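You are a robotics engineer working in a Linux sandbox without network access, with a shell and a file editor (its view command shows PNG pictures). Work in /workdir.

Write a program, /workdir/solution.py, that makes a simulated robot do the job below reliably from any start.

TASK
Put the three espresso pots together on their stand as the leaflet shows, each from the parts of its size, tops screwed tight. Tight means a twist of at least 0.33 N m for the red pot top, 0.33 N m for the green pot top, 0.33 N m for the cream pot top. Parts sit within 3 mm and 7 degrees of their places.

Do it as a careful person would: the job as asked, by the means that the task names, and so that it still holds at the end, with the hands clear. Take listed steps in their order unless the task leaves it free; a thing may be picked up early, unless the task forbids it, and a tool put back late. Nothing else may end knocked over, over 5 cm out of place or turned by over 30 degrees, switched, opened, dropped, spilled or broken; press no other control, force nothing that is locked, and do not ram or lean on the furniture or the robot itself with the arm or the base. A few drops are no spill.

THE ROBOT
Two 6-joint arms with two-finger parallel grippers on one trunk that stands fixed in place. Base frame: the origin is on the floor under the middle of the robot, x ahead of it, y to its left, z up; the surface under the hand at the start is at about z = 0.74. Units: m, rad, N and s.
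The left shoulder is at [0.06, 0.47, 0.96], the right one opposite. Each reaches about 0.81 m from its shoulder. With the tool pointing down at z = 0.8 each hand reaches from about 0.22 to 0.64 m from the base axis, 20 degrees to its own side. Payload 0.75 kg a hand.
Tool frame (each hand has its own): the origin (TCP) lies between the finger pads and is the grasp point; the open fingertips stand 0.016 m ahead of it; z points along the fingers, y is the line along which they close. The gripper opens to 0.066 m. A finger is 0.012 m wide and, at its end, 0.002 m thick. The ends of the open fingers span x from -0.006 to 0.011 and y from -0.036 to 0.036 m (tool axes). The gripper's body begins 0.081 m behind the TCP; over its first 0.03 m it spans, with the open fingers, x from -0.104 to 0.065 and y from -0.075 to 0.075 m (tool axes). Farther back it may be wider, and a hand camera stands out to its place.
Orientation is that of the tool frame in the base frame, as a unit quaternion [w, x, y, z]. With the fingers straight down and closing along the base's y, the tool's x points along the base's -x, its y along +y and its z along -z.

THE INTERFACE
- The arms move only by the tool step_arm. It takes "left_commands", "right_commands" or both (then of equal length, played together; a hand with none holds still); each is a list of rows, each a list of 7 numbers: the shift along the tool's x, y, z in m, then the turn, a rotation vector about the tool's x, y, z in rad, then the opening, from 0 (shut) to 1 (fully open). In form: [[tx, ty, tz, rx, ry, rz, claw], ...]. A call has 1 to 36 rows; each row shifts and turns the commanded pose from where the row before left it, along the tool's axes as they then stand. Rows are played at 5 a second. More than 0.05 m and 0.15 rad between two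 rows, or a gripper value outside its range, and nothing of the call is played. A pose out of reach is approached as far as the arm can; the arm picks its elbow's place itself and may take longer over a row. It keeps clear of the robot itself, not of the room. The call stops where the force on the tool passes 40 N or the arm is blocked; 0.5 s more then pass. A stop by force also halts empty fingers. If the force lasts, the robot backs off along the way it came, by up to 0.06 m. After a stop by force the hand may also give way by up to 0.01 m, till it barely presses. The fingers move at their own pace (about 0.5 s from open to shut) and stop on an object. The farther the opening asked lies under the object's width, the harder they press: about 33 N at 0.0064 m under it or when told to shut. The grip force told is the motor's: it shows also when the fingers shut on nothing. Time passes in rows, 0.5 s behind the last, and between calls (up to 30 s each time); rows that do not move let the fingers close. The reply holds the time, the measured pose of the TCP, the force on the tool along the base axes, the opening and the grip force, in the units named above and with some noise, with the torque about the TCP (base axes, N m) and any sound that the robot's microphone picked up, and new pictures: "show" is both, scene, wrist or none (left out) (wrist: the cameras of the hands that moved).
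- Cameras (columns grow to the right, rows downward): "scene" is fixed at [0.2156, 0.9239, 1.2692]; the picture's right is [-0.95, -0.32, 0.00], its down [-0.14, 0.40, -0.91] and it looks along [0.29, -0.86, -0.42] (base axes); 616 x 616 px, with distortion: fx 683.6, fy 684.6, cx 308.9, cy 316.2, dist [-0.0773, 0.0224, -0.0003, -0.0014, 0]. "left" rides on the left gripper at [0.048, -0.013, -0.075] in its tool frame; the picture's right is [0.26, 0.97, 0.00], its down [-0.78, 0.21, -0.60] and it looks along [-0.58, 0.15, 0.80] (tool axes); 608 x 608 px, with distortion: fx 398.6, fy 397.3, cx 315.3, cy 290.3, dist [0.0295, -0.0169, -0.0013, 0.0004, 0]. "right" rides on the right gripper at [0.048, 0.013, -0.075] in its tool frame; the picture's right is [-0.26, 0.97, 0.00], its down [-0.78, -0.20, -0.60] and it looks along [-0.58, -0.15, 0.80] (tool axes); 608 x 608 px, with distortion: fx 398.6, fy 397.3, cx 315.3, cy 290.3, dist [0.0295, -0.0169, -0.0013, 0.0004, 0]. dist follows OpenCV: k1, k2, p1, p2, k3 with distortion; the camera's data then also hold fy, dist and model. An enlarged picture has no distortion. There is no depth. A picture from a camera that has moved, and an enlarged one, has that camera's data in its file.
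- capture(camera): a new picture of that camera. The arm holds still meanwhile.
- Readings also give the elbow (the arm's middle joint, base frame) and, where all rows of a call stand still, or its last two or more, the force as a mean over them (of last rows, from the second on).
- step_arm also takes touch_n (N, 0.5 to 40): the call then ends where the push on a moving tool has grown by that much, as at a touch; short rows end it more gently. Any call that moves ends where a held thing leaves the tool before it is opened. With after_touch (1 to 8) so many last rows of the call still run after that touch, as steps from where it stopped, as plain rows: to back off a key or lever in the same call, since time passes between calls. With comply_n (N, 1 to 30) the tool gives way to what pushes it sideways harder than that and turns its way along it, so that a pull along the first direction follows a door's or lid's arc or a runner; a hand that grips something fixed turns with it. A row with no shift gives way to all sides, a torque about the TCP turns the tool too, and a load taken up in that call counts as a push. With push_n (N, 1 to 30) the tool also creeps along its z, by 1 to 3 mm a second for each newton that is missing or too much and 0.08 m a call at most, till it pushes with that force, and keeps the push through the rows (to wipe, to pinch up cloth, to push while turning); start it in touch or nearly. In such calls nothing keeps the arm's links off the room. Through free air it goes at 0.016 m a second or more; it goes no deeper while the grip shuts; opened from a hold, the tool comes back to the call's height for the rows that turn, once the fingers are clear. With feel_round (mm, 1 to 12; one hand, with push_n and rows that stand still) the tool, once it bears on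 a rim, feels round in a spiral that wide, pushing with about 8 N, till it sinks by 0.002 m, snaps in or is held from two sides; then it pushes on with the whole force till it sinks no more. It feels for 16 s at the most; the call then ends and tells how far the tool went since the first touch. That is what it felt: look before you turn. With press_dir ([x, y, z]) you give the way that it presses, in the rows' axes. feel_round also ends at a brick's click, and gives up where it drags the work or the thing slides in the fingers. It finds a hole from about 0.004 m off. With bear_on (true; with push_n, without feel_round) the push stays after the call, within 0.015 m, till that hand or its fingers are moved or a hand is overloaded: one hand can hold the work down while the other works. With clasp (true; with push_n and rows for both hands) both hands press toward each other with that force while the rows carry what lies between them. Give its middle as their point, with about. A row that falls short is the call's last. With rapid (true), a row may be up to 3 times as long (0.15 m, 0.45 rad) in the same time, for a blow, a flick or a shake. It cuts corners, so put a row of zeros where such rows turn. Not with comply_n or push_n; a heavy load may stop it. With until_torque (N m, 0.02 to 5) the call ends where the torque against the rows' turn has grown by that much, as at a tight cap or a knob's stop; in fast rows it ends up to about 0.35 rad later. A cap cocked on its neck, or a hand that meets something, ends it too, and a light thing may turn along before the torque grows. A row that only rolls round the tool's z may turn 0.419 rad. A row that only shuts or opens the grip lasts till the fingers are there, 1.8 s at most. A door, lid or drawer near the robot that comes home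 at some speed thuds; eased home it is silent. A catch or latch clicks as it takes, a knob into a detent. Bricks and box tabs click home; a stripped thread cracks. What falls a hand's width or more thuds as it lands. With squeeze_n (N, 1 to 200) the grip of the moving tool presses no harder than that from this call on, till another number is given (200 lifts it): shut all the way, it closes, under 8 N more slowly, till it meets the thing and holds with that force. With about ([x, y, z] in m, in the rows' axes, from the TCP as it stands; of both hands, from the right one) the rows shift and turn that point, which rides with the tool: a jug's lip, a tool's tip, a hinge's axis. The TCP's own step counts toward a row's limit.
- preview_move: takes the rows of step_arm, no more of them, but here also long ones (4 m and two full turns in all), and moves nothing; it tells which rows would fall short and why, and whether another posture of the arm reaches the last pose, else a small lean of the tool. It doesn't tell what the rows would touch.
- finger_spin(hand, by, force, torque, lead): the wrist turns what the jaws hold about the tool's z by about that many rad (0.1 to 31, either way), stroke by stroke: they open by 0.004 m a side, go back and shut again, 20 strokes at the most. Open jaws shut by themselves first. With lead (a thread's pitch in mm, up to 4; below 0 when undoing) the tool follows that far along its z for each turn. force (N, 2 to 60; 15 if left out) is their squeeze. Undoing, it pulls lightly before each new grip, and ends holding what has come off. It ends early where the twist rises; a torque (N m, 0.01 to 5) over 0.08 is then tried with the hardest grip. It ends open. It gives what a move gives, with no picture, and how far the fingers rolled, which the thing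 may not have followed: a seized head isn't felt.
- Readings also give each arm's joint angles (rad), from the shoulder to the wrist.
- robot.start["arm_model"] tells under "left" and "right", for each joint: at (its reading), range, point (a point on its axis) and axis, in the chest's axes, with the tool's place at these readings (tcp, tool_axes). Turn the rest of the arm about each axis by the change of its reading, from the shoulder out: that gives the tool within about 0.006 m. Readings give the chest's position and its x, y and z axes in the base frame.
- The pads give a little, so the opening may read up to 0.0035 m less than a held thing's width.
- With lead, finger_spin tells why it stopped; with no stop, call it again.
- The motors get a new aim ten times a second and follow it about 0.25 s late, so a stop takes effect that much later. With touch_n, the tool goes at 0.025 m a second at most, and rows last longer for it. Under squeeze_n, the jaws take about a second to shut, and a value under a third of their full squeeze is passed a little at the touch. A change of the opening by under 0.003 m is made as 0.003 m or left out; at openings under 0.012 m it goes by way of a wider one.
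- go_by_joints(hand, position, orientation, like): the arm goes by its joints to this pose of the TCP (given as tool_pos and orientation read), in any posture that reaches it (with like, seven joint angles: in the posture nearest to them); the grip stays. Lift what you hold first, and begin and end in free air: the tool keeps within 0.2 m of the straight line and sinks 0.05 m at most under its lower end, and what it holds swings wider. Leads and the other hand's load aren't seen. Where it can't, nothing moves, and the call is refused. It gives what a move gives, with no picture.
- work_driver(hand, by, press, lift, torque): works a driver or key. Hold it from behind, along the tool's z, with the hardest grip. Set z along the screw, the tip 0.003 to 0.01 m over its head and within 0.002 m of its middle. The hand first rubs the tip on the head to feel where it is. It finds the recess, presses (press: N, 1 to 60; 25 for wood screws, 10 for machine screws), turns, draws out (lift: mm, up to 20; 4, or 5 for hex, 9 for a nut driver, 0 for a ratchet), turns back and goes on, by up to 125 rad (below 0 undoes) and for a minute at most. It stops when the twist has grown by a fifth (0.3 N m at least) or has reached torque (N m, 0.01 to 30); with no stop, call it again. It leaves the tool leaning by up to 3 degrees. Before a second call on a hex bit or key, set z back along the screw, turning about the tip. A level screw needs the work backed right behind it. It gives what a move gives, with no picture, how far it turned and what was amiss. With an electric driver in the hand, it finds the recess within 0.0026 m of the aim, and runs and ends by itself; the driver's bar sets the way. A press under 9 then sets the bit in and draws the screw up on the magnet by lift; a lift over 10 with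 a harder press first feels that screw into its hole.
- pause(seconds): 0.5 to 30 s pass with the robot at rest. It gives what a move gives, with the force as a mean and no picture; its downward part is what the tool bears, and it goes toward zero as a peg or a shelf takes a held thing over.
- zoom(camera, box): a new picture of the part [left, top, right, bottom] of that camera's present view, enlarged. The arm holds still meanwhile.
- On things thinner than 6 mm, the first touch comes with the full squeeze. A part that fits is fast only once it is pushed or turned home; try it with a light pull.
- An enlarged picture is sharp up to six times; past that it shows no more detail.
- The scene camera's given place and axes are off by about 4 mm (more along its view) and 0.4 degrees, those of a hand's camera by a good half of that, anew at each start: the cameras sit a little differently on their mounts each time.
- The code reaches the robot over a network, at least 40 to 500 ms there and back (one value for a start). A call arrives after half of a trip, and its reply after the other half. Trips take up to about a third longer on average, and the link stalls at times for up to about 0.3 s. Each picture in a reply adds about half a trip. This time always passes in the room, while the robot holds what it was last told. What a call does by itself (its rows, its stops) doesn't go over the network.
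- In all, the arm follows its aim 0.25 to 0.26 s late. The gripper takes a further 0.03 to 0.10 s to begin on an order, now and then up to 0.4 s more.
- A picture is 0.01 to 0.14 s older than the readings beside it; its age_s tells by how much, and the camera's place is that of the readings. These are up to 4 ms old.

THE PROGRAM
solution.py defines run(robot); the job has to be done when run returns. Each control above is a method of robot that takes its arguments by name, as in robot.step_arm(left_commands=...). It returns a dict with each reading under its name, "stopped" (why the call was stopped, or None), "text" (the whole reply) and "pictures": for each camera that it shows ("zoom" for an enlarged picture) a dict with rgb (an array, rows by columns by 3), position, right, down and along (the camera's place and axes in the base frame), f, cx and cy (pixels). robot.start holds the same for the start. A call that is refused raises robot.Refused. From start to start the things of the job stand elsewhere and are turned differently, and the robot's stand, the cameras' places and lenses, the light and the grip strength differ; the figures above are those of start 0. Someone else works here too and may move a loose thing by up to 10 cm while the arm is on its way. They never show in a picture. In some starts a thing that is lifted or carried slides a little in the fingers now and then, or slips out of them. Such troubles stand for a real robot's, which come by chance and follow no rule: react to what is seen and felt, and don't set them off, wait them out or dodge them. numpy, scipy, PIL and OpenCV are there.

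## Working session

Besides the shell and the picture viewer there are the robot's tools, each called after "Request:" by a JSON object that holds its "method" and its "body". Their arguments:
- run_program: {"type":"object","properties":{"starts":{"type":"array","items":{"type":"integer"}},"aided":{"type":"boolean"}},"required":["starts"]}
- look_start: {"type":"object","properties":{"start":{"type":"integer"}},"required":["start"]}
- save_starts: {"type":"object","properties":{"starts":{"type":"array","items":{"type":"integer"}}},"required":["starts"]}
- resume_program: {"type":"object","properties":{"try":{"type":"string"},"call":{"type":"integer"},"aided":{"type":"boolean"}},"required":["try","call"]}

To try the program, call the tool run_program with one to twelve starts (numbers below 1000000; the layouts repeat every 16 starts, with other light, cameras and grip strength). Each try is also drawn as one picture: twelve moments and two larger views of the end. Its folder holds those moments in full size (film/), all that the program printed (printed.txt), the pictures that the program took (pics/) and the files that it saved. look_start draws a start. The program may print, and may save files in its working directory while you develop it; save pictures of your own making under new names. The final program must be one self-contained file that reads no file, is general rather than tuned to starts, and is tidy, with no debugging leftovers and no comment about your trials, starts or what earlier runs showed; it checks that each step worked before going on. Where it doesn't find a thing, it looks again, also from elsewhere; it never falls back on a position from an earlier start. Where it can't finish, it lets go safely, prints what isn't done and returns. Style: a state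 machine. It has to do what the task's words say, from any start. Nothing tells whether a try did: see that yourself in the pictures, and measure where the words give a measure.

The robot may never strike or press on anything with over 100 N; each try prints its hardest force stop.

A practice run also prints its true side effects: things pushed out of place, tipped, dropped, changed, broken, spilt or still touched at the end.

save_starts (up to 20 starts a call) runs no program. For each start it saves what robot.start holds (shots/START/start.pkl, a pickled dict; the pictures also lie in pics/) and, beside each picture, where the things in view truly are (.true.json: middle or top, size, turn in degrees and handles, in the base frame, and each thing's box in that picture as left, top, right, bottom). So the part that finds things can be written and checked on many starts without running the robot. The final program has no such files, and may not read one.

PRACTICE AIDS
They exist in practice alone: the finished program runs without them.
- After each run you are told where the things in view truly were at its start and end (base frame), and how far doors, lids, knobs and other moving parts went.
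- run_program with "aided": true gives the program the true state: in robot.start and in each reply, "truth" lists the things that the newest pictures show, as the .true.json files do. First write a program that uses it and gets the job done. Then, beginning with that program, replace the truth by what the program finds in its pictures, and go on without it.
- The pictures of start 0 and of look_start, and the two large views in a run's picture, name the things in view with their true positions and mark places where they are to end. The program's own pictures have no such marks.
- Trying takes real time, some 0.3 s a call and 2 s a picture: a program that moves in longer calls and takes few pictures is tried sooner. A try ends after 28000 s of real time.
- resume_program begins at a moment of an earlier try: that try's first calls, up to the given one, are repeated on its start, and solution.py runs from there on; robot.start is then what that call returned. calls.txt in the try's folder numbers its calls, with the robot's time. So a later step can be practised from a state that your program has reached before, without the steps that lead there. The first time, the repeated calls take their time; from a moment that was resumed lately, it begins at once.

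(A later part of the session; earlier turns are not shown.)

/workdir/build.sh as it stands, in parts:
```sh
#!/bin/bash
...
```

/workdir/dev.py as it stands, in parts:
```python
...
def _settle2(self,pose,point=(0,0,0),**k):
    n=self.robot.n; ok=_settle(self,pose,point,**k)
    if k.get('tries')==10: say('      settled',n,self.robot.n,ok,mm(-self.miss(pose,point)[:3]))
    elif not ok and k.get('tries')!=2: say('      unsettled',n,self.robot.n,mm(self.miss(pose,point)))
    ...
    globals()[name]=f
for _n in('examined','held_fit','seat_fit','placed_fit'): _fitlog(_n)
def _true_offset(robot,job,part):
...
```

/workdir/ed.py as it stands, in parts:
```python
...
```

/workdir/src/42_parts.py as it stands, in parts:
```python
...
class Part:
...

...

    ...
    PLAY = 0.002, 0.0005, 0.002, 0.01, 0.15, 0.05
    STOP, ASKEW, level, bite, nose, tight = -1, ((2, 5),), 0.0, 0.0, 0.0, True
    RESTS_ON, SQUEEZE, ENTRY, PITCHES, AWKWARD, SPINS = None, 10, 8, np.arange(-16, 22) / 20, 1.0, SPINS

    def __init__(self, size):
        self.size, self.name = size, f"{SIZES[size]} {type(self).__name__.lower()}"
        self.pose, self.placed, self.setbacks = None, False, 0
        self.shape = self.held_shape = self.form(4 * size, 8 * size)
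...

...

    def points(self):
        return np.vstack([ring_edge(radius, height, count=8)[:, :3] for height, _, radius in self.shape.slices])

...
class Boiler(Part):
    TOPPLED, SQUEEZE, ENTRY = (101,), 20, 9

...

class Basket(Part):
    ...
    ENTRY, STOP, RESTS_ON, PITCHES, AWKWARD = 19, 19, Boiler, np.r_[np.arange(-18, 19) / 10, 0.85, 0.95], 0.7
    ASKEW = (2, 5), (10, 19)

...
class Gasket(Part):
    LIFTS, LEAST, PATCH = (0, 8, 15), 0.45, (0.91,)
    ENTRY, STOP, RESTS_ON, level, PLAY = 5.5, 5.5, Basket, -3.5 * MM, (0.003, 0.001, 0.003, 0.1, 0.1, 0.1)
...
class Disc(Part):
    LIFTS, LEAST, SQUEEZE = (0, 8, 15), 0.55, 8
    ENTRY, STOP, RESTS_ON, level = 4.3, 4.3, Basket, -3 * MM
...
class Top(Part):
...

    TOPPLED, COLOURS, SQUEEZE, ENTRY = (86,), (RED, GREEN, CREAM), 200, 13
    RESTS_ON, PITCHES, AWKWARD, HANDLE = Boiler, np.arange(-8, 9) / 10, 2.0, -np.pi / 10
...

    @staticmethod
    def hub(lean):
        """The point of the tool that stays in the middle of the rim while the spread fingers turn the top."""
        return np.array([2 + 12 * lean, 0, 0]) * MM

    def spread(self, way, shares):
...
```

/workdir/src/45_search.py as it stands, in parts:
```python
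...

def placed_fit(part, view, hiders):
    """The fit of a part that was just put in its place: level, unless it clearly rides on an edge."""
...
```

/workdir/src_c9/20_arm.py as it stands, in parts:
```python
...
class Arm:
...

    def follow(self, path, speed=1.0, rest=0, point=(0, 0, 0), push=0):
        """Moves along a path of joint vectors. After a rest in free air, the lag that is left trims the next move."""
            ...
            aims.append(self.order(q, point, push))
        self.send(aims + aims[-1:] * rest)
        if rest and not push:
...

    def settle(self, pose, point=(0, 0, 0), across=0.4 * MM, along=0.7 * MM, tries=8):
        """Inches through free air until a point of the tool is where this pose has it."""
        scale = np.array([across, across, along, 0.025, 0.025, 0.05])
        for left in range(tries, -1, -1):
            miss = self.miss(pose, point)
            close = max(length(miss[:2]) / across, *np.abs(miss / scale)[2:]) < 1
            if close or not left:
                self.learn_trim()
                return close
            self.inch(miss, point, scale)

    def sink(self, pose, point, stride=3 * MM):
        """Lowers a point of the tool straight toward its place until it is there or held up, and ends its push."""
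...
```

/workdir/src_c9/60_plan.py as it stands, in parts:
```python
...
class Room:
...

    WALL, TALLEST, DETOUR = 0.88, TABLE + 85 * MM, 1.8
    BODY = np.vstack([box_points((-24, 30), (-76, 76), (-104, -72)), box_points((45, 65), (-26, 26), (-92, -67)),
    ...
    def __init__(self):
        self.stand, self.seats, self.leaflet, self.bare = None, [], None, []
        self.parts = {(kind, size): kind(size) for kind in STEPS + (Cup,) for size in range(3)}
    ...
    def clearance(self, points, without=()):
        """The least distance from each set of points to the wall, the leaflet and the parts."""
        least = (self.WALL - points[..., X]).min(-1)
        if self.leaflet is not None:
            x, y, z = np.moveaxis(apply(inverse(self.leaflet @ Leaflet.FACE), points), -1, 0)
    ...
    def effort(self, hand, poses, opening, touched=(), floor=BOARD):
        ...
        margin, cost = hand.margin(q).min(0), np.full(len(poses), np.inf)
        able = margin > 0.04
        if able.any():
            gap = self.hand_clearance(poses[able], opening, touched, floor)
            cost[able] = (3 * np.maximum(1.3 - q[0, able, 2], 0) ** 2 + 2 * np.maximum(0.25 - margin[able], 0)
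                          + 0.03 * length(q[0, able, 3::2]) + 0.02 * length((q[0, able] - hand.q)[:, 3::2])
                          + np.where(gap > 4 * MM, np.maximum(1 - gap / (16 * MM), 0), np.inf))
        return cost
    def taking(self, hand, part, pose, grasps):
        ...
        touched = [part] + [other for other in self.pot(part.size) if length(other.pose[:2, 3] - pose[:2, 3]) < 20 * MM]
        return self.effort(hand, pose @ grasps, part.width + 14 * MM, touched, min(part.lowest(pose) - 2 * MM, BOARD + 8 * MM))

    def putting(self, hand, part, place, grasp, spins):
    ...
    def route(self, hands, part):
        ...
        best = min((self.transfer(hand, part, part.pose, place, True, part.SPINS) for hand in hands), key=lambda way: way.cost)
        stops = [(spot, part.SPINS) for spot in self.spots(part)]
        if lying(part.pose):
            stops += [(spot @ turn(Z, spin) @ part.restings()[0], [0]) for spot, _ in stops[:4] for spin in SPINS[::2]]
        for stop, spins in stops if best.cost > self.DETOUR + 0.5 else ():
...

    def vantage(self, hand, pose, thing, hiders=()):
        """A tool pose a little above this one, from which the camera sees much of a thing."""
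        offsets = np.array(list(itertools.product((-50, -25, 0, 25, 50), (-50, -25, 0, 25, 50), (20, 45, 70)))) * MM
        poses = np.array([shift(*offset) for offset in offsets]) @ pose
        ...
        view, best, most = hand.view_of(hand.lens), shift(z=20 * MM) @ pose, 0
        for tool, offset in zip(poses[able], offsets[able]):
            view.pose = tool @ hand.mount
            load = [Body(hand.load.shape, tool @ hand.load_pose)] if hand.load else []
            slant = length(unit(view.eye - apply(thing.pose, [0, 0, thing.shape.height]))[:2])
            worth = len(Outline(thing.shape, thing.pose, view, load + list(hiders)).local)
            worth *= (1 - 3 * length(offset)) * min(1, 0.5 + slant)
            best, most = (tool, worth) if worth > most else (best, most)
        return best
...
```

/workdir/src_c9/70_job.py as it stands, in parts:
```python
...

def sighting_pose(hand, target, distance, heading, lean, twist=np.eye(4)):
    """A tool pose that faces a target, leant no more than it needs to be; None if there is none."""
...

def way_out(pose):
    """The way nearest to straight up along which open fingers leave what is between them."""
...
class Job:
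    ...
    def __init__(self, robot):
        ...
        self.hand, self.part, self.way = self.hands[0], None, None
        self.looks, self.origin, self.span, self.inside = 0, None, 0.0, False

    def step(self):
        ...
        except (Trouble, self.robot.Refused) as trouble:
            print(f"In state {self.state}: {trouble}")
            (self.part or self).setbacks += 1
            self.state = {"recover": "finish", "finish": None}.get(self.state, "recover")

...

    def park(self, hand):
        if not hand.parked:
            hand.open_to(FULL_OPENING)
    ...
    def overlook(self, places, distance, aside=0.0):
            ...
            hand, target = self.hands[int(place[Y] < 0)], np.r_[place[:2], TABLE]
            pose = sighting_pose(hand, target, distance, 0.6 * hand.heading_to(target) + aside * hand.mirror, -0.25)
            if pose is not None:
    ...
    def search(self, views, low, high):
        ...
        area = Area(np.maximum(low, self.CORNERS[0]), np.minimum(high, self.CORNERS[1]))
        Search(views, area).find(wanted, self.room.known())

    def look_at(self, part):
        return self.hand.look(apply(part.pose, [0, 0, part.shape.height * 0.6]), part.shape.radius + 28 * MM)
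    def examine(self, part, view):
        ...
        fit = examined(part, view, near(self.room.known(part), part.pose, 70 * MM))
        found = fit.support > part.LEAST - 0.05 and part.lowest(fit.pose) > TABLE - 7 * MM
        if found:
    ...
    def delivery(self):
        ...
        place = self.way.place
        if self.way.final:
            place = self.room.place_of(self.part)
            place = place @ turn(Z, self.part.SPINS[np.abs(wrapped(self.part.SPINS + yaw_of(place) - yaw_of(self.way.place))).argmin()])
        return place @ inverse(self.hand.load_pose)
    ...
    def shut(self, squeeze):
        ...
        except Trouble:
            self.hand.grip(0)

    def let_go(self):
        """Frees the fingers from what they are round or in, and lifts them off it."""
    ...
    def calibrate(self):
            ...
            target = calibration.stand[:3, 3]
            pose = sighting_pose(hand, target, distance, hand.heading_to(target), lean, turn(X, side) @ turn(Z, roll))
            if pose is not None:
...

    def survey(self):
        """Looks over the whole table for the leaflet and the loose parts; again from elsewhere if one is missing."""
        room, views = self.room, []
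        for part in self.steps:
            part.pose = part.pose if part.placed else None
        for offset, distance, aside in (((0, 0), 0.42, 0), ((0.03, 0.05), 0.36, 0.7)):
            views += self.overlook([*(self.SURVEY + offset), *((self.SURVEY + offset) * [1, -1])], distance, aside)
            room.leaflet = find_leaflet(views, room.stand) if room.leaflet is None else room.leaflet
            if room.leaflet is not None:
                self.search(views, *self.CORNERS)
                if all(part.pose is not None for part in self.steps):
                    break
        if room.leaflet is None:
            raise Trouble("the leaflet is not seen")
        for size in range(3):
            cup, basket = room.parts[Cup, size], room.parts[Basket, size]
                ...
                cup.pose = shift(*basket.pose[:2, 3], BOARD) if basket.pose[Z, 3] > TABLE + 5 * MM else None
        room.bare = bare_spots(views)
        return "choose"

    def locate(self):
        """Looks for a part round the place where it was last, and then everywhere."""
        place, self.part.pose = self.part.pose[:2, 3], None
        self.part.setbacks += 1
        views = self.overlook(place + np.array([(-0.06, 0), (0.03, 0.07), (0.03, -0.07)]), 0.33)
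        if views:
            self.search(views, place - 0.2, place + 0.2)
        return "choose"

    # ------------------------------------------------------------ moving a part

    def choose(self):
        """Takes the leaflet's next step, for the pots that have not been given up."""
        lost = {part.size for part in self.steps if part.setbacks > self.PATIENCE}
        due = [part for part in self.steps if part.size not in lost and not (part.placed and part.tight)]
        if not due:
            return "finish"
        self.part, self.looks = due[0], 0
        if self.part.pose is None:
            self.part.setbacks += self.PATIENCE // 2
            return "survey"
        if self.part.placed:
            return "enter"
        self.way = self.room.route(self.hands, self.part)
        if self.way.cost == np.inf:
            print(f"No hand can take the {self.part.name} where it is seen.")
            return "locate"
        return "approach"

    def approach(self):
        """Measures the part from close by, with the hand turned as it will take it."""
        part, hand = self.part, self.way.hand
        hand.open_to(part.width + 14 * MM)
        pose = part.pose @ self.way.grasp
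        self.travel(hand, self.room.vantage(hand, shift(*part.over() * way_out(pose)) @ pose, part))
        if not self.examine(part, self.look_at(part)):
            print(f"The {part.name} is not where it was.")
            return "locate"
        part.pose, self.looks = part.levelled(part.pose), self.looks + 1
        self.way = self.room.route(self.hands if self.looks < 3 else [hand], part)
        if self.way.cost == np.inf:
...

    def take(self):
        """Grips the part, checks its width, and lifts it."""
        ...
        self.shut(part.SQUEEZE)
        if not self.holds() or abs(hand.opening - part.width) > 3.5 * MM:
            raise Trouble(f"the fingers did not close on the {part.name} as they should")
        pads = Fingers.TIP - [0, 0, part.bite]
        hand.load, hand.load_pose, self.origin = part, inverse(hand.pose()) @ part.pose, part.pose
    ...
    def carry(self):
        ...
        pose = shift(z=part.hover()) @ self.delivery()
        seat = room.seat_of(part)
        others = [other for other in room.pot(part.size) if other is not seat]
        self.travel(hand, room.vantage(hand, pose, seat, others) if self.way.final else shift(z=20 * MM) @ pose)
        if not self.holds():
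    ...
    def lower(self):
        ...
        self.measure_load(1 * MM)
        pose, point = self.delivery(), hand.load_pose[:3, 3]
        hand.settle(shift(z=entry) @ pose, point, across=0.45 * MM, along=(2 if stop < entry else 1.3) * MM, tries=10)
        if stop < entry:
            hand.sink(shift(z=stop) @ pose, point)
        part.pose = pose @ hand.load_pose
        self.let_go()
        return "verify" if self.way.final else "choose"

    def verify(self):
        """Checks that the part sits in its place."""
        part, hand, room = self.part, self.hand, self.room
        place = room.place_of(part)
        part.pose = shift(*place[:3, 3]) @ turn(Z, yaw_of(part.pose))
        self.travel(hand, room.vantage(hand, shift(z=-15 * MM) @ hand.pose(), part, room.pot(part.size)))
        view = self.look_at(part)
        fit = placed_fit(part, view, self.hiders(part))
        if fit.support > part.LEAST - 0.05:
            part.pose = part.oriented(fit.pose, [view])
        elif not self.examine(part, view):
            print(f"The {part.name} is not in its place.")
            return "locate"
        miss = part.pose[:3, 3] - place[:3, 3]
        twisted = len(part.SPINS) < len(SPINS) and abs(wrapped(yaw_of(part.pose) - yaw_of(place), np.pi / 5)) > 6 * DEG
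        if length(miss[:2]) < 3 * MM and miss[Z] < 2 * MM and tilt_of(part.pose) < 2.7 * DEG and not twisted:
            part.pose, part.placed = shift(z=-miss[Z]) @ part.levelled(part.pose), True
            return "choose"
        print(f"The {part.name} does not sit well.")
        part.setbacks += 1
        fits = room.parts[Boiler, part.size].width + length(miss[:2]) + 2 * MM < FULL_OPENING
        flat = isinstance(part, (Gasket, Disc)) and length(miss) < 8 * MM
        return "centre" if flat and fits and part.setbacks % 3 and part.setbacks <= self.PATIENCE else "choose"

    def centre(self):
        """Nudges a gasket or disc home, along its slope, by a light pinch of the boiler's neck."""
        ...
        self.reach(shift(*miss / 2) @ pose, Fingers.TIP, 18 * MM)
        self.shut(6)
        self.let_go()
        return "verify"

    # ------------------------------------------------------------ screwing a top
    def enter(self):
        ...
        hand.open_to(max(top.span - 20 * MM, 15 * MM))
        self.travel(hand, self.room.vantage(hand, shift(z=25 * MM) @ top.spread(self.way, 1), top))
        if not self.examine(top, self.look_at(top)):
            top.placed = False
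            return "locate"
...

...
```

```bash
cd /workdir; cat > t_gz.py <<'E'
import pickle,glob,sys,numpy as np
sys.path.insert(0,'.')
rows=[]
for run in sorted(glob.glob('runs/043_start*')):
    try: f=open(run+'/fits.pkl','rb')
    except: continue
    while True:
        try: n,name,nm,before,pose,sup,loc=pickle.load(f)
        except EOFError: break
        if name!='examined': continue
        p=glob.glob(run+'/p%04d_*.pkl'%n)
        if not p: continue
        eye=pickle.load(open(p[0],'rb'))['pose'][:3,3]
        d=eye-before[:3,3]-before[:3,2]*0.02
        if before[2,2]<.7: continue
        rows.append((nm.split()[1],np.degrees(np.arcsin(d[2]/np.linalg.norm(d))),sup,run[9:],n))
for k in('boiler','basket','gasket','disc','top','lid'):
    r=sorted(x[1:3] for x in rows if x[0]==k)
    print(k,' '.join('%d:%.2f'%x for x in r[:22]),'... n',len(r))
E
python3 t_gz.py
```

```text
boiler 28:0.47 28:0.59 29:0.53 30:0.44 31:0.49 32:0.50 32:0.51 33:0.48 34:0.51 34:0.47 35:0.54 36:0.50 36:0.49 36:0.46 37:0.54 37:0.45 37:0.53 37:0.54 37:0.43 37:0.51 38:0.50 39:0.48 ... n 53
basket 28:0.51 30:0.59 31:0.31 32:0.21 33:0.58 33:0.55 33:0.56 34:0.58 34:0.58 34:0.35 35:0.58 35:0.58 35:0.65 35:0.37 35:0.56 36:0.54 36:0.55 37:0.54 37:0.46 38:0.64 39:0.55 39:0.67 ... n 46
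gasket 22:0.69 25:0.71 26:0.68 26:0.71 27:0.72 29:0.69 31:0.69 36:0.74 36:0.80 37:0.78 39:0.68 42:0.78 42:0.77 42:0.64 46:0.81 48:0.83 49:0.81 50:0.85 50:0.83 55:0.75 55:0.77 56:0.67 ... n 25
disc 18:0.73 24:0.62 27:0.78 28:0.85 31:0.76 31:0.73 32:0.84 34:0.82 37:0.75 37:0.85 42:0.83 44:0.78 46:0.75 47:0.77 48:0.85 48:0.73 48:0.74 49:0.85 49:0.81 50:0.77 51:0.85 52:0.72 ... n 28
top 32:0.75 33:0.70 33:0.83 34:0.70 34:0.71 34:0.69 34:0.69 34:0.73 34:0.71 34:0.72 34:0.70 35:0.74 35:0.71 36:0.80 37:0.70 37:0.75 38:0.76 39:0.74 39:0.73 39:0.77 41:0.85 41:0.87 ... n 72
lid 15:0.56 21:0.61 21:0.47 21:0.34 21:0.27 22:0.18 23:0.57 23:0.36 23:0.31 25:0.60 26:0.60 26:0.59 28:0.57 31:0.54 34:0.55 34:0.53 38:0.49 38:0.59 39:0.56 40:0.70 40:0.21 45:0.62 ... n 27
```

```bash
cd /workdir; rm -rf src_c10; cp -r src src_c10; cat > e1.py <<'E'
from ed import *
# ---- arm
swap('src/20_arm.py','    def settle(self','    def sink(self','''    def settle(self, pose, point=(0, 0, 0), across=0.4 * MM, along=0.7 * MM, tries=8):
        """Inches through free air until a point of the tool is where this pose has it; less strictly with each try."""
        scale = np.array([across, across, along, 0.025, 0.025, 0.05])
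        for count in range(tries + 1):
            miss = self.miss(pose, point)
            close = abs(miss[Z]) < along and max(length(miss[:2]) / across, *np.abs(miss / scale)[3:]) < 1 + 0.06 * count
            if close or count == tries:
                self.learn_trim()
                return close
            self.inch(miss, point, scale)

''')
sub('src/20_arm.py','rest=0, point=(0, 0, 0), push=0):','rest=0, point=(0, 0, 0), push=0, **options):',
    'self.send(aims + aims[-1:] * rest)','self.send(aims + aims[-1:] * rest, **options)')
# ---- parts
sub('src/42_parts.py',
 'self.pose, self.placed, self.setbacks = None, False, 0','self.pose, self.placed, self.setbacks, self.failures = None, False, 0, []',
 '''    STOP, ASKEW, level, bite, nose, tight = -1, ((2, 5),), 0.0, 0.0, 0.0, True
''','''    STOP, ASKEW, SLACK, HOLD, OFF_CENTRE, STANDS = -1, ((2, 5),), 3.5, 0, 4.5, True
    level, bite, nose, tight = 0.0, 0.0, 0.0, True
''',
 'TOPPLED, SQUEEZE, ENTRY = (101,), 20, 9','TOPPLED, SQUEEZE, ENTRY, SLACK = (101,), 20, 9, 5.5',
 'ASKEW = (2, 5), (10, 19)','ASKEW, HOLD, STANDS = ((2, 5), (10, 19)), 20, False',
 'LIFTS, LEAST, PATCH = (0, 8, 15), 0.45, (0.91,)','LIFTS, LEAST, PATCH, OFF_CENTRE = (0, 8, 15), 0.45, (0.91,), 3',
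 'LIFTS, LEAST, SQUEEZE = (0, 8, 15), 0.55, 8','LIFTS, LEAST, SQUEEZE, OFF_CENTRE = (0, 8, 15), 0.55, 8, 3',
 'TOPPLED, COLOURS, SQUEEZE, ENTRY = (86,), (RED, GREEN, CREAM), 200, 13','TOPPLED, COLOURS, SQUEEZE, ENTRY, SLACK = (86,), (RED, GREEN, CREAM), 200, 13, 6',
 '''    @staticmethod
    def hub(lean):
        """The point of the tool that stays in the middle of the rim while the spread fingers turn the top."""
        return np.array([2 + 12 * lean, 0, 0]) * MM
''','''    def hub(self, lean):
        """The point of the tool that stays in the middle of the rim while the spread fingers turn the top.

        Fingers that lean far stay back a little, to keep their tips off the far wall.
        """
        back = max(0, lean - 0.5) * (18 - 4 * self.size)
        return np.array([2 + 12 * lean - back * np.cos(lean), 0, back * np.sin(lean)]) * MM
''',
 '''    def points(self):
        return np.vstack([ring_edge(radius, height, count=8)''','''    def unease(self, poses, distance, angle):
        """How much each tool pose is like those at which something has gone wrong with it."""
        return sum(np.exp(-(length((poses - failure)[:, :3, 3]) / distance) ** 2
                          - ((poses - failure)[:, :3, :3] ** 2).sum((1, 2)) / 2 / angle ** 2)
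                   for failure in self.failures) + np.zeros(len(poses))

    def points(self):
        return np.vstack([ring_edge(radius, height, count=8)''')
# ---- close looks
swap('src/45_search.py','def placed_fit(',None,'''def flat_fit(part, view, hiders):
    """The fit of a part that is known to a few millimetres, in a view too flat to tell its distance."""
    ray = unit(apply(part.pose, part.middle) - view.eye)
    across = unit(np.cross(ray, [0, 0, 1]))
    axes = np.c_[across, np.cross(ray, across), ray]
    return surest(Fit(part.shape, part.pose, [0.003, 0.003, 0.001, 0.02, 0.02, 0.02], [view], FINE, hiders, start, axes)
                  for start in (part.pose, slid(part.shape, part.pose, [view], 5 * MM, hiders, axes)[0]))


def placed_fit(part, view, hiders):
    """The fit of a part that was just put in its place: level, unless it clearly rides on an edge."""
    level = seat_fit(Body(part.shape, spun(part, part.pose, view, 3 * MM, hiders)), view, hiders)
    starts = [level.pose] + [spun(part, pose, view, (4 + lift / 2) * MM, hiders) for lift, tilt in part.ASKEW
                             for pose in leant(part, shift(z=lift * MM) @ part.pose, tilt * DEG)]
    free = surest(Fit(part.shape, start, [0.004, 0.004, 0.002, 0.06, 0.06, 0.2], [view], FINE[1:], hiders) for start in starts)
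    return level if level.support > 0.88 * free.support else free
''')
# ---- plan
sub('src/60_plan.py',
 'WALL, TALLEST, DETOUR = 0.88, TABLE + 85 * MM, 1.8','WALL, RACK, TALLEST, DETOUR = 0.88, 0.53, TABLE + 85 * MM, 1.8',
 'self.stand, self.seats, self.leaflet, self.bare = None, [], None, []','self.stand, self.seats, self.leaflet, self.bare, self.left_end = None, [], None, [], 0.58',
 '''to the wall, the leaflet and the parts."""
        least = (self.WALL - points[..., X]).min(-1)
''','''to the wall, the rack beside the table, the leaflet and the parts."""
        least = np.minimum(self.WALL - points[..., X], np.maximum(self.left_end - points[..., Y], self.RACK - points[..., X])).min(-1)
''',
 'able = margin > 0.04\n','able = margin > -0.01\n',
 '''2 * np.maximum(0.25 - margin[able], 0)
''','''np.interp(margin[able], (-0.01, 0.04, 0.25), (5, 0.42, 0))
''',
 '+ np.where(gap > 4 * MM, np.maximum(1 - gap / (16 * MM), 0), np.inf))','+ np.interp(gap / MM, (-2, 4, 16), (8, 0.75, 0), left=np.inf))',
 '''        return self.effort(hand, pose @ grasps, part.width + 14 * MM, touched, min(part.lowest(pose) - 2 * MM, BOARD + 8 * MM))
''','''        poses, floor = pose @ grasps, min(part.lowest(pose) - 2 * MM, BOARD + 8 * MM)
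        return self.effort(hand, poses, part.width + 14 * MM, touched, floor) + 0.2 * part.unease(poses, 0.15, 0.3)
''',
 'stops = [(spot, part.SPINS) for spot in self.spots(part)]\n','spots = self.spots(part)\n        stops = [(spot, part.SPINS) for spot in spots if part.STANDS]\n',
 'for spot, _ in stops[:4] for spin','for spot in spots[:4] for spin',
 '''    def vantage(self, hand, pose, thing, hiders=()):
        """A tool pose a little above this one, from which the camera sees much of a thing."""
''','''    def sighting(self, hand, target, distance, heading, lean, twist=np.eye(4)):
        """A free tool pose that faces a target, leant no more than it needs to be; None if there is none."""
        for farther, more in itertools.product((1, 1.3), np.arange(0, 1.15, 0.05)):
            pose = hand.facing(target, distance * farther, tool_down(heading, lean + more) @ twist)
            pose[Y, 3], pose[Z, 3] = min(pose[Y, 3], self.left_end - 0.13), max(pose[Z, 3], TABLE + 0.13)
            if hand.margin(hand.joints(pose)) > 0.1 and self.hand_clearance(pose[None], FULL_OPENING)[0] > 20 * MM:
                return pose
        return None

    def vantage(self, hand, pose, part, thing, hiders=()):
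        """A tool pose a little above this one, from which the camera sees much of a thing, for the work on a part."""
''',
 '''        for tool, offset in zip(poses[able], offsets[able]):
''','''        favours = (1 - 3 * length(offsets)) * 0.6 ** part.unease(poses, 30 * MM, 0.3)
        for tool, favour in zip(poses[able], favours[able]):
''',
 '''            worth = len(Outline(thing.shape, thing.pose, view, load + list(hiders)).local)
            worth *= (1 - 3 * length(offset)) * min(1, 0.5 + slant)
''','''            pixels = Outline(thing.shape, thing.pose, view, load + list(hiders)).pixels
            worth = np.clip(np.minimum(pixels, view.size - pixels).min(1) / 60, 0, 1).sum() * favour * min(1, 0.5 + slant)
''')
# ---- job
swap('src/70_job.py','def sighting_pose(','def way_out(','')
sub('src/70_job.py',
 '''        self.looks, self.origin, self.span, self.inside = 0, None, 0.0, False
''','''        self.looks, self.origin, self.station, self.sighted, self.span, self.inside = 0, None, None, None, 0.0, False
''',
 '''            print(f"In state {self.state}: {trouble}")
            (self.part or self).setbacks += 1
''','''            self.note(f"In state {self.state}: {trouble}")
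''',
 '''    def park(self, hand):
''','''    def note(self, setback):
        """Tells of a setback, and remembers where the hand was, so that the next try differs."""
        print(setback)
        (self.part or self).setbacks += 1
        if self.part:
            self.part.failures.append(self.hand.pose())

    def park(self, hand):
''',
 'pose = sighting_pose(hand, target, distance, 0.6','pose = self.room.sighting(hand, target, distance, 0.6',
 'pose = sighting_pose(hand, target, distance, hand.heading_to','pose = self.room.sighting(hand, target, distance, hand.heading_to',
 '''        Search(views, area).find(wanted, self.room.known())
''','''        Search(views, area).find(wanted, self.room.known())
        self.room.left_end = max([self.room.left_end] + [part.pose[Y, 3] + 0.13 for part in self.room.known()])
''',
 'found = fit.support > part.LEAST - 0.05 and','found = fit.support > part.LEAST + (0.05 if lying(fit.pose) else -0.05) and',
 '''            self.hand.grip(0)

''','''            self.hand.grip(0)

''')
swap('src/70_job.py','    def survey(self','        if room.leaflet is None:\n            raise','''    def survey(self):
        """Looks over the whole table for the leaflet and the loose parts; again from elsewhere if one is missing."""
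        room = self.room
        for part in self.steps:
            part.pose = part.pose if part.placed else None
        for offset, distance, aside in (((0, 0), 0.42, 0), ((0.03, 0.05), 0.36, 0.7)):
            views = self.overlook([*(self.SURVEY + offset), *((self.SURVEY + offset) * [1, -1])], distance, aside)
            room.leaflet = find_leaflet(views, room.stand) if room.leaflet is None else room.leaflet
            if room.leaflet is not None:
                self.search(views, *self.CORNERS)
                room.bare = room.bare or bare_spots(views)
                if all(part.pose is not None for part in self.steps):
                    break
            views.clear()
''')
sub('src/70_job.py','''        room.bare = bare_spots(views)
        return "choose"
''','''        return "choose"
''')
swap('src/70_job.py','    def locate(self','    def take(self','''    def locate(self):
        """Looks for a part round the spot where it was last. One that was let go at its place may be there after all."""
        part = self.part
        last, part.pose = part.pose, None
        views = self.overlook(last[:2, 3] + np.array([(-0.06, 0), (0.03, 0.07), (0.03, -0.07)]), 0.33)
        if views:
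            self.search(views, last[:2, 3] - 0.2, last[:2, 3] + 0.2)
        if part.pose is None and self.station is not None and self.looks < 3:
            part.pose = last
            return "verify"
        return "choose"

    # ------------------------------------------------------------ moving a part

    def choose(self):
        """Takes the leaflet's next step, for the pots that have not been given up; the least troubled pot first."""
        lost = {part.size for part in self.steps if part.setbacks > self.PATIENCE}
        due = [part for part in self.steps if part.size not in lost and not (part.placed and part.tight)]
        if not due:
            return "finish"
        self.part = min((part for part in due if type(part) is type(due[0])), key=lambda part: part.setbacks // 3)
        self.looks, self.station, self.sighted = 0, None, None
        if self.part.pose is None:
            self.part.setbacks += self.PATIENCE // 2
            return "survey"
        if self.part.placed:
            return "enter"
        self.way = self.room.route(self.hands, self.part)
        if self.way.cost == np.inf:
            self.note(f"No hand can take the {self.part.name} where it is seen.")
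            return "locate"
        return "approach"

    def unsighted(self):
        """Whether the part will hide its place once it is held, and the hand has not measured that place yet."""
        return isinstance(self.part, Top) and self.way.final and self.sighted is not self.way.hand

    def sight(self):
        """Measures the part's place with the empty hand, turned as it will bring the part."""
        part, hand, room = self.part, self.way.hand, self.room
        hand.open_to(FULL_OPENING)
        self.travel(hand, room.vantage(hand, self.way.place @ self.way.grasp, part, room.seat_of(part)))
        self.measure_seat()
        self.sighted = hand
        return "approach"

    def close_vantage(self):
        """A tool pose over the grasp from which the camera sees the part."""
        part, hand, pose = self.part, self.way.hand, self.part.pose @ self.way.grasp
        hand.open_to(part.width + 14 * MM)
        return self.room.vantage(hand, shift(*part.over() * way_out(pose)) @ pose, part, part)

    def approach(self):
        """Measures the part from close by with the hand turned as it will take it; or from above, if that view is poor."""
        if self.unsighted():
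            return "sight"
        part, hand, pose, steep = self.part, self.way.hand, self.close_vantage(), None
        middle = apply(part.pose, part.middle)
        if unit((pose @ hand.mount)[:3, 3] - middle)[Z] < 0.45 or part.setbacks % 2:
            steep = self.room.sighting(hand, middle, 0.28, hand.heading_to(middle), -0.2)
        self.travel(hand, pose if steep is None else steep)
        if not self.examine(part, self.look_at(part)):
            self.note(f"The {part.name} is not where it was.")
            return "locate"
        part.pose, self.looks = part.levelled(part.pose), self.looks + 1
        self.way = self.room.route(self.hands if self.looks < 3 else [hand], part)
        if self.way.cost == np.inf:
            raise Trouble(f"no hand can take the {part.name}")
        turned = steep is None and length(between(pose, part.pose @ self.way.grasp)[3:]) > 0.4
        if self.unsighted() or self.looks < 4 and (self.way.hand is not hand or turned):
            return "approach"
        return "take" if steep is None else "align"

    def align(self):
        """Corrects a measure from above by a look with the hand turned as it will take the part."""
        part = self.part
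        self.travel(self.hand, self.close_vantage())
        fit = flat_fit(part, self.look_at(part), near(self.room.known(part), part.pose, 70 * MM))
        if fit.support < 0.15:
            self.note(f"The {part.name} is no longer seen.")
            return "locate"
        part.pose = part.levelled(fit.pose) if fit.support > 0.3 else part.pose
        return "take"

''')
sub('src/70_job.py',
 '''        if not self.holds() or abs(hand.opening - part.width) > 3.5 * MM:
            raise Trouble(f"the fingers did not close on the {part.name} as they should")
''','''        if not self.holds() or not -3.5 * MM < hand.opening - part.width < part.SLACK * MM:
            raise Trouble(f"the fingers did not close on the {part.name} as they should")
        if part.HOLD:
            self.shut(part.HOLD)
''',
 'room.vantage(hand, pose, seat, others) if self.way.final else shift(z=20 * MM) @ pose)','room.vantage(hand, pose, part, seat, others) if measuring else shift(z=20 * MM) @ pose)',
 '''        seat = room.seat_of(part)
        others''','''        seat, measuring = room.seat_of(part), self.way.final and not self.sighted
        others''',
 '''        if self.way.final:
            self.measure_seat()
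        return "lower"''','''        if measuring:
            self.measure_seat()
        return "lower"''',
 '''        pose, point = self.delivery(), hand.load_pose[:3, 3]
        hand.settle(shift(z=entry) @ pose, point, across=0.45 * MM, along=(2 if stop < entry else 1.3) * MM, tries=10)
''','''        pose, point = self.delivery(), apply(hand.load_pose, [0, 0, part.nose])
        spare = (1 if stop < entry else 0.5) * MM
        hand.settle(shift(z=entry + spare) @ pose, point, across=0.4 * MM, along=2 * spare + 0.8 * MM, tries=14)
''',
 '''        part.pose = pose @ hand.load_pose
        self.let_go()
        return "verify" if''','''        part.pose = pose @ hand.load_pose
        self.let_go()
        self.station, self.looks = hand.pose(), 0
        return "verify" if''')
swap('src/70_job.py','    def verify(self','    def centre(self','''    def verify(self):
        """Checks that the part sits in its place."""
        part, hand, room = self.part, self.way.hand, self.room
        place = room.place_of(part)
        part.pose, self.looks = shift(*place[:3, 3]) @ turn(Z, yaw_of(part.pose)), self.looks + 1
        self.travel(hand, room.vantage(hand, shift(z=-15 * MM) @ self.station, part, part, room.pot(part.size)))
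        view = self.look_at(part)
        fit = placed_fit(part, view, self.hiders(part))
        if fit.support > part.LEAST - 0.05:
            part.pose = part.oriented(fit.pose, [view])
        elif not self.examine(part, view):
            self.note(f"The {part.name} is not seen in its place.")
            return "verify" if self.looks == 1 else "locate"
        miss = part.pose[:3, 3] - place[:3, 3]
        twisted = len(part.SPINS) < len(SPINS) and abs(wrapped(yaw_of(part.pose) - yaw_of(place), np.pi / 5)) > 6 * DEG
        if length(miss[:2]) < part.OFF_CENTRE * MM and miss[Z] < 2 * MM and tilt_of(part.pose) < 2.7 * DEG and not twisted:
            part.pose, part.placed = shift(z=-miss[Z]) @ part.levelled(part.pose), True
            return "choose"
        self.note(f"The {part.name} does not sit well.")
        fits = room.parts[Boiler, part.size].width + length(miss[:2]) + 2 * MM < FULL_OPENING
        flat = isinstance(part, (Gasket, Disc)) and length(miss) < 8 * MM
        return "centre" if flat and fits and part.setbacks % 3 and part.setbacks <= self.PATIENCE else "choose"

''')
sub('src/70_job.py','''        self.shut(6)
        self.let_go()
''','''        self.shut(6)
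        self.let_go()
        self.station, self.looks = hand.pose(), 0
''',
 'top.spread(self.way, 1), top))','top.spread(self.way, 1), top, top))',
 'shift(z=-15 * MM) @ hand.pose(), top))','shift(z=-15 * MM) @ hand.pose(), top, top))',
 '''            top.placed = False
            return "locate"''','''            self.note(f"The {top.name} is not seen on its boiler.")
            top.placed, self.station = False, hand.pose()
            return "locate"''',
 '''        hand.grip(top.span + 8 * MM, rest=2, squeeze_n=200)
        self.span = hand.opening - 1 * MM
''','''        hand.grip(top.span + 2 * MM, rest=2, squeeze_n=200)
        self.span = hand.opening - np.clip(0.47 * (top.span + 2 * MM - hand.opening), 0, 3 * MM)
''',
 '''            part.pose, hand.load = hand.pose() @ hand.load_pose, None
''','''            part.pose, hand.load, self.station = hand.pose() @ hand.load_pose, None, None
''')
sub('dev.py',"for _n in('examined',","for _n in('flat_fit','examined',","k.get('tries')==10","k.get('tries')==14")
E
python3 e1.py && ./build.sh dev.py && grep -n sighting_pose *.py | grep -v -E '^(solution|lib)'; cat t_plan.py both.sh; cat mock.py | head -50
```

```text
e1.py:112:swap('src/70_job.py','def sighting_pose(','def way_out(','')
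e1.py:131: 'pose = sighting_pose(hand, target, distance, 0.6','pose = self.room.sighting(hand, target, distance, 0.6',
e1.py:132: 'pose = sighting_pose(hand, target, distance, hand.heading_to','pose = self.room.sighting(hand, target, distance, hand.heading_to',
from sv import *
runs=sorted(glob.glob('runs/038*')+glob.glob('runs/039*'),key=lambda r:int(r.split('start')[1]))
H=[Hand(R0,s) for s in('left','right')]
for i in map(int,sys.argv[1:]):
    F=pickle.load(open(runs[i]+'/found.pkl','rb')); R=Room(); R.set_stand(F["stand"]); R.leaflet=F["leaf"]; t0=time.time(); R.bare=F['bare']
    for (K,k),p in R.parts.items():
        p.pose=F[K.__name__,k]
        if p.pose is not None and tilt_of(p.pose)<5*DEG: p.pose=shift(*p.pose[:3,3])@turn(Z,yaw_of(p.pose))
    out=[]
    for K in STEPS:
        for k in range(3):
            p=R.parts[K,k]; s=K.__name__[:2]+str(k)
            for leg in range(3):
                if p.pose is None: break
                w=R.route(H,p)
                if w.cost==np.inf: s+='!!'; break
                G=w.place@w.grasp; q=w.hand.joints(G); q0=w.hand.joints(p.pose@w.grasp)
                s+=' %s%.1f'%(w.hand.side[0].upper(),w.cost)+('(p%.1f q%.1f %.1f)'%(np.arccos(-G[2,2]),q0[2],q[2]) if w.cost>1.6 else ''); p.pose=w.place
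                if w.final: break
            p.pose=R.place_of(p); p.placed=True
            if K is Top:
                w=R.strokes(H,p); s+=' screw %s%.1f l%.2f q%.2f'%(w.hand.side[0].upper(),w.cost,w.lean,w.hand.joints(p.spread(w,np.array([-1,1])))[:,2].min())
            if '(' in s or '!' in s or K is Top and w.cost>.6: out.append(s)
    print(i,'%.0fs'%(time.time()-t0),'; '.join(out),flush=True)
#!/bin/bash
export OMP_NUM_THREADS=1 OPENBLAS_NUM_THREADS=1
python3 $1 0 1 2 3 4 5 6 7 > /tmp/a.txt 2>&1 &
python3 $1 8 9 10 11 12 13 14 15 > /tmp/b.txt 2>&1; wait; cat /tmp/a.txt /tmp/b.txt
"""python3 mock.py RUN CALL : dry-runs solution.py against ideal arms and blank pictures"""
import sys,os,json,runpy,pickle,numpy as np
sys.path.insert(0,'/workdir'); import lib
from lib import *
class Mock:
    class Refused(Exception): pass
    def __init__(s,start,reply=None):
        s.start=start; s.arms={k:Arm(s,k) for k in('left','right')}; s.t=0
        for k,a in s.arms.items():
            if reply: a.read(reply)
            a.cmd=a.frames(a.q)[5]
    def reply(s):
        r=dict(stopped=None,text='',pictures={},time_s=s.t)
        for k,a in s.arms.items():
            q=np.zeros(7);q[REAL_JOINTS]=a.q*a.signs
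            r.update({k+'_joint angles':q.tolist(),k+'_tool_pos':a.frames(a.q)[5][:3,3].tolist(),k+'_opening':a.opening,k+'_force':[0,0,0],k+'_wrist_torque':[0,0,0],k+'_grasp_force':0})
        return r
    def step_arm(s,**kw):
        for k,a in s.arms.items():
            rows=kw.get(k+'_commands',[]); assert len(rows)<=36
            for r in rows:
                r=np.array(r);assert length(r[:3])<=.05 and (length(r[3:6])<=.15 or abs(r[5])<.42) and 0<=r[6]<=1,r
                a.cmd=a.cmd@nudged(np.eye(4),r[:6]);a.opening=max(r[6]*.066,.005);s.t+=.2
                q=a.solve(a.cmd)
                if not np.isnan(q).any(): a.q=q
        return s.reply()
    def pic(s,c): return dict(s.start['pictures'][c],rgb=np.full((608,608,3),128,np.uint8))
    def capture(s,camera): return dict(pictures={camera:s.pic(camera)})
    def zoom(s,camera,box): return dict(pictures={'zoom':s.pic(camera)})
    def __getattr__(s,n): return lambda **kw:s.reply()
if __name__=='__main__':
    L=[json.loads(l) for l in open('/workdir/runs/%s/log.jsonl'%sys.argv[1])]
    r=[l for l in L if l['n']<=int(sys.argv[2]) and 'left_opening' in l][-1]
    os.makedirs('/tmp/mock',exist_ok=True);os.chdir('/tmp/mock')
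    runpy.run_path('/workdir/solution.py')['run'](Mock(pickle.load(open('/workdir/shots/0/start.pkl','rb')),r))
```

```bash
cd /workdir; cat > e2.py <<'E'
from ed import *
sub('src/70_job.py','room.vantage(hand, self.way.place @ self.way.grasp, part, room.seat_of(part)))','room.vantage(hand, self.way.place @ self.way.grasp, part, seat, room.pot(part.size)[1:]))',
'''        part, hand, room = self.part, self.way.hand, self.room
        hand.open_to(FULL_OPENING)
''','''        part, hand, room, seat = self.part, self.way.hand, self.room, self.room.seat_of(self.part)
        hand.open_to(FULL_OPENING)
''')
E
python3 e2.py; cat > e_hook.py <<'E'

RESUME='043_start38/ck0691_enter.pkl'
def upgrade(job):
    for p in job.room.parts.values():
        q=type(p)(p.size)
        for k in('pose','placed','tight','setbacks'): setattr(q,k,getattr(p,k))
        p.__dict__=q.__dict__
    job.room.left_end=.7; job.station=job.sighted=None
def HOOK(job):
    upgrade(job); job.step(); hand,top,way=job.hand,job.part,job.way
    say('span',mm(job.span),mm(hand.opening),way.lean,way.half)
    def yaw(): return job.robot.truth.get(('boiler',top.size),{}).get('yaw')
    ts=[.2,.3,.4,.25,.35,.45,.3,.2]; stops=0
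    while ts:
        hub, arc = top.hub(way.lean), hand.joints(top.spread(way, np.linspace(1, -1, 9)))
        push=24 if top.turned>10 else 14
        T=ts.pop(0) if top.turned>15.5 else .2
        hand.press(arc[0], hub, (0, 0, 4, 8), job.span - 2 * MM); o0=hand.opening
        hand.press(arc[0], hub, (12, push), job.span + 3 * MM); o1=hand.opening; f0=hand.reply[hand.side+'_force']; t0=hand.reply[hand.side+'_wrist_torque']; y0=yaw(); h0=yaw_of(hand.pose()@turn(Y,way.lean-np.pi)); m0=mm(-hand.miss(top.spread(way,1),hub)[:3])
        stop=''
        try: hand.follow(arc, speed=0.6, rest=1, point=hub, push=push, until_torque=T)
        except Trouble as t: stop=str(t); stops+=1
        got=wrapped(h0-yaw_of(hand.pose()@turn(Y,way.lean-np.pi)))
        say(job.robot.n,'T',T,'turned %.1f got %.2f'%(top.turned,got),'open',mm([o0,o1,hand.opening]),'F0',f0,t0[2],'F',hand.reply[hand.side+'_force'],hand.reply[hand.side+'_wrist_torque'][2],'hub',m0,mm(-hand.miss(top.spread(way,-1),hub)[:3]),'boiler',y0,yaw(),stop if stops<2 else stop[25:70])
        if stop and stops<2: say(hand.reply['text'])
        q=hand.q.copy() if stop else arc[-1]
        hand.press(q, hub, (8, 0), job.span - 2 * MM)
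        hand.grip(max(job.span - 19 * MM, 14 * MM), rest=1)
        if top.turned * job.THREAD_PITCH / (2 * np.pi) < job.THREAD_DEPTH:
            top.pose = shift(z=-got * job.THREAD_PITCH / 2 / np.pi) @ top.pose
        top.turned += got
        if hand.opening>job.span-8*MM: say('STUCK'); break
        if stop: break
        hand.follow(np.vstack([hand.q, arc[::-1]]), rest=1)
        hand.settle(top.spread(way, 1), hub, across=1 * MM, along=2 * MM, tries=2)
    checkpoint(job.robot,job,'_x')
    return True
E
./build.sh dev.py e_hook.py
```

```text
(no output)
```

Request:
{"method": "resume_program", "body": {"try": "043_start38", "call": 691, "aided": true}}

```text
start 38: the program ran to its end; ended at 1322 s after 125 calls; force stops 0; side effects: none; picture: runs/046_start38/film.png
truly, at the start (base frame, m): pot stand middle [0.556, -0.052, 0.749], turned 94.0 degrees; small pot boiler middle [0.497, 0.152, 0.773], turned -92.0 degrees; small coffee basket middle [0.704, -0.402, 0.763], turned 66.0 degrees; small gasket middle [0.458, -0.41, 0.757], turned -90.0 degrees; small filter disc middle [0.378, -0.498, 0.757], turned -90.0 degrees; red pot lid middle [0.54, -0.322, 0.764], turned -90.0 degrees; medium pot boiler middle [0.598, 0.166, 0.777], turned 63.0 degrees; medium coffee basket middle [0.62, -0.41, 0.777], turned -90.0 degrees; medium gasket middle [0.458, -0.498, 0.757], turned -90.0 degrees; medium filter disc middle [0.378, -0.322, 0.757], turned -90.0 degrees; green pot lid middle [0.637, -0.632, 0.756], turned 87.0 degrees; large pot boiler middle [0.377, 0.177, 0.781], turned -178.0 degrees; large coffee basket middle [0.439, -0.61, 0.771], turned -132.0 degrees; large gasket middle [0.458, -0.322, 0.757], turned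 -90.0 degrees; large filter disc middle [0.378, -0.41, 0.757], turned -90.0 degrees; cream pot lid middle [0.54, -0.41, 0.764], turned -90.0 degrees
truly, at the end (base frame, m): pot stand middle [0.555, -0.052, 0.749], turned 93.0 degrees; small pot boiler middle [0.614, -0.121, 0.777], turned -108.0 degrees; red pot lid middle [0.545, -0.321, 0.764], turned -90.0 degrees; medium pot boiler middle [0.603, 0.018, 0.781], turned 21.0 degrees; medium coffee basket middle [0.603, 0.019, 0.787], turned -5.0 degrees; medium gasket middle [0.603, 0.019, 0.813], turned 20.0 degrees; medium filter disc middle [0.602, 0.019, 0.814], turned -100.0 degrees; green pot lid middle [0.637, -0.632, 0.756], turned 87.0 degrees; large pot boiler middle [0.5, -0.056, 0.785], turned 112.0 degrees; large gasket middle [0.5, -0.056, 0.821], turned -114.0 degrees; large filter disc middle [0.5, -0.056, 0.822], turned -4.0 degrees; cream pot lid middle [0.545, -0.409, 0.764], turned -90.0 degrees; red pot top middle [0.605, -0.121, 0.825], turned 178.0 degrees; green pot top middle [0.585, 0.307, 0.783], turned -109.0 degrees; cream pot top middle [0.738, 0.312, 0.779], turned 93.0 degrees; espresso pot set leaflet middle [0.799, -0.064, 0.873], turned -87.0 degrees
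```

```bash
cd /workdir; cat runs/046_start38/dev.txt | cut -c1-330; cat runs/046_start38/printed.txt
```

```text
      examined 693 small top n184 sup 0.76 [0.2, -0.2, -0.1] tilt 0.3
span 32.1 34.0 0.8 0.42
701 T 0.2 turned 0.0 got 0.85 open [28.5, 29.4, 31.3] F0 [6.2, 3.1, 15.8] -0.15 F [-7.4, -7.9, 14.1] 0.28 hub [-1.2, -0.9, -2.9] [-1.7, -1.4, -2.3] boiler -83.0 -86.0 
707 T 0.2 turned 0.8 got 0.85 open [29.7, 30.1, 30.8] F0 [-6.6, -2.3, 13.5] -0.23 F [-7.1, -8.8, 12.7] 0.29 hub [-0.9, -0.6, -2.8] [-2.2, -1.7, -2.4] boiler -86.0 -87.0 
713 T 0.2 turned 1.7 got 0.85 open [29.4, 30.6, 31.1] F0 [6.4, 2.4, 15.8] 0.21 F [-6.4, -8.3, 13.2] 0.28 hub [-1.1, 0.4, -3.2] [-1.8, -1.5, -2.3] boiler -87.0 -88.0 
720 T 0.2 turned 2.5 got 0.85 open [29.7, 30.8, 31.7] F0 [5.6, 3.6, 14.6] 0.28 F [-5.6, -7.1, 14.0] 0.28 hub [-1.1, 0.6, -3.2] [-1.7, -1.1, -2.0] boiler -88.0 -89.0 
727 T 0.2 turned 3.4 got 0.84 open [29.7, 32.7, 32.9] F0 [-8.3, -4.4, 15.8] -0.1 F [-3.1, -5.0, 13.2] 0.29 hub [0.1, 0.1, -2.2] [-1.5, -2.0, -1.7] boiler -89.0 -90.0 
735 T 0.2 turned 4.2 got 0.84 open [29.9, 31.5, 32.9] F0 [-10.9, -4.4, 13.1] -0.28 F [-6.3, -7.8, 13.5] 0.25 hub [-0.5, 0.2, -2.7] [-2.6, -1.8, -1.4] boiler -90.0 -91.0 
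742 T 0.2 turned 5.1 got 0.84 open [29.4, 30.8, 32.9] F0 [2.8, 1.2, 15.6] 0.2 F [-6.3, -8.3, 14.4] 0.26 hub [-0.5, 0.6, -3.4] [-3.3, -1.2, -1.5] boiler -91.0 -92.0 
749 T 0.2 turned 5.9 got 0.84 open [29.4, 30.4, 32.9] F0 [8.4, 3.6, 14.7] 0.01 F [-5.9, -6.4, 13.5] 0.25 hub [-0.9, 1.0, -3.2] [-2.7, -1.3, -1.5] boiler -92.0 -93.0 
756 T 0.2 turned 6.8 got 0.85 open [29.4, 30.4, 32.7] F0 [-9.6, -4.2, 13.0] -0.27 F [-7.0, -8.1, 13.8] 0.26 hub [-0.8, 0.9, -3.2] [-2.6, -1.4, -1.7] boiler -93.0 -94.0 
764 T 0.2 turned 7.6 got 0.86 open [29.9, 30.8, 32.4] F0 [-10.4, -3.2, 13.1] -0.25 F [-3.4, -5.7, 14.6] 0.23 hub [-1.6, 0.5, -2.8] [-2.8, -0.8, -1.6] boiler -94.0 -95.0 
771 T 0.2 turned 8.5 got 0.84 open [30.4, 32.2, 33.4] F0 [-8.3, -3.5, 15.4] -0.3 F [-5.8, -8.0, 15.6] 0.25 hub [0.8, -1.3, -1.4] [-2.6, -2.7, -1.2] boiler -94.0 -95.0 
778 T 0.2 turned 9.3 got 0.84 open [29.9, 30.8, 32.2] F0 [-11.7, -4.7, 13.8] -0.18 F [-5.6, -7.3, 13.7] 0.27 hub [-1.3, 0.5, -2.9] [-3.2, -1.4, -1.9] boiler -95.0 -96.0 
785 T 0.2 turned 10.2 got 0.86 open [29.9, 31.3, 31.5] F0 [-10.0, -5.5, 23.0] -0.24 F [-7.9, -9.9, 23.5] 0.27 hub [-1.3, 0.2, -3.1] [-4.9, -2.9, -2.1] boiler -95.0 -96.0 
793 T 0.2 turned 11.0 got 0.85 open [29.9, 32.7, 32.7] F0 [-0.3, 0.1, 23.8] -0.01 F [-4.5, -5.9, 22.3] 0.2 hub [-2.6, -0.3, -2.0] [-5.3, -2.3, -1.5] boiler -96.0 -97.0 
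800 T 0.2 turned 11.9 got 0.86 open [29.4, 30.8, 32.0] F0 [12.0, 4.7, 25.6] 0.15 F [-8.5, -9.0, 23.2] 0.27 hub [-1.6, 0.9, -3.1] [-7.2, -1.9, -1.7] boiler -97.0 -98.0 
807 T 0.2 turned 12.7 got 0.84 open [29.9, 32.0, 32.4] F0 [10.5, 6.2, 24.2] -0.05 F [-5.6, -6.3, 22.9] 0.43 hub [-1.9, 0.2, -2.2] [-5.6, -2.9, -1.1] boiler -97.0 -110.0 
814 T 0.2 turned 13.6 got 0.09 open [30.1, 31.3, 35.2] F0 [1.1, 0.5, 23.6] -0.18 F [-11.8, -5.7, 1.3] -0.13 hub [-1.4, 0.1, -3.2] [-6.9, -4.1, 1.2] boiler -109.0 -108.0 the right arm was stopped: stopped in row 4 (right hand): the torque grew by the amount asked; the commanded pose is now the measured one
time_s: 1319.7
left_tool_pos: [0.3054, 0.4653, 1.026]
left_orientation: [0.006, -0.031, 0.999, -0.01]
left_force: [-0.4, 0.3, 0.0]
left_wrist_torque: [0.0, -0.03, 0.0]
left_opening: 0.0658
left_grasp_force: 0.0
left_joint angles: [0.003, -0.377, 0.0, 2.065, 0.017, 1.442, 0.063]
left_elbow: [0.0051, 0.4701, 1.2611]
right_tool_pos: [0.6102, -0.1163, 0.8615]
right_orientation: [0.341, -0.445, 0.816, 0.141]
right_force: [-11.8, -5.7, 1.3]
right_wrist_torque: [-0.01, -0.3, -0.13]
right_opening: 0.0352
right_grasp_force: 0.0
right_joint angles: [0.489, 0.778, 0.0, 1.222, 0.593, 0.503, -0.942]
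right_elbow: [0.283, -0.3509, 1.1319]
right joints allow a turn about the tool's z of: [4.014, -2.094]
chest position: [-0.0, 0.0, 0.9601]
chest axes: [[1.0, 0.0, 0.0], [0.0, 1.0, 0.0], [0.0, 0.0, 1.0]]
stopped in row 4 (right hand): the torque grew by the amount asked; the commanded pose is now the measured one
```

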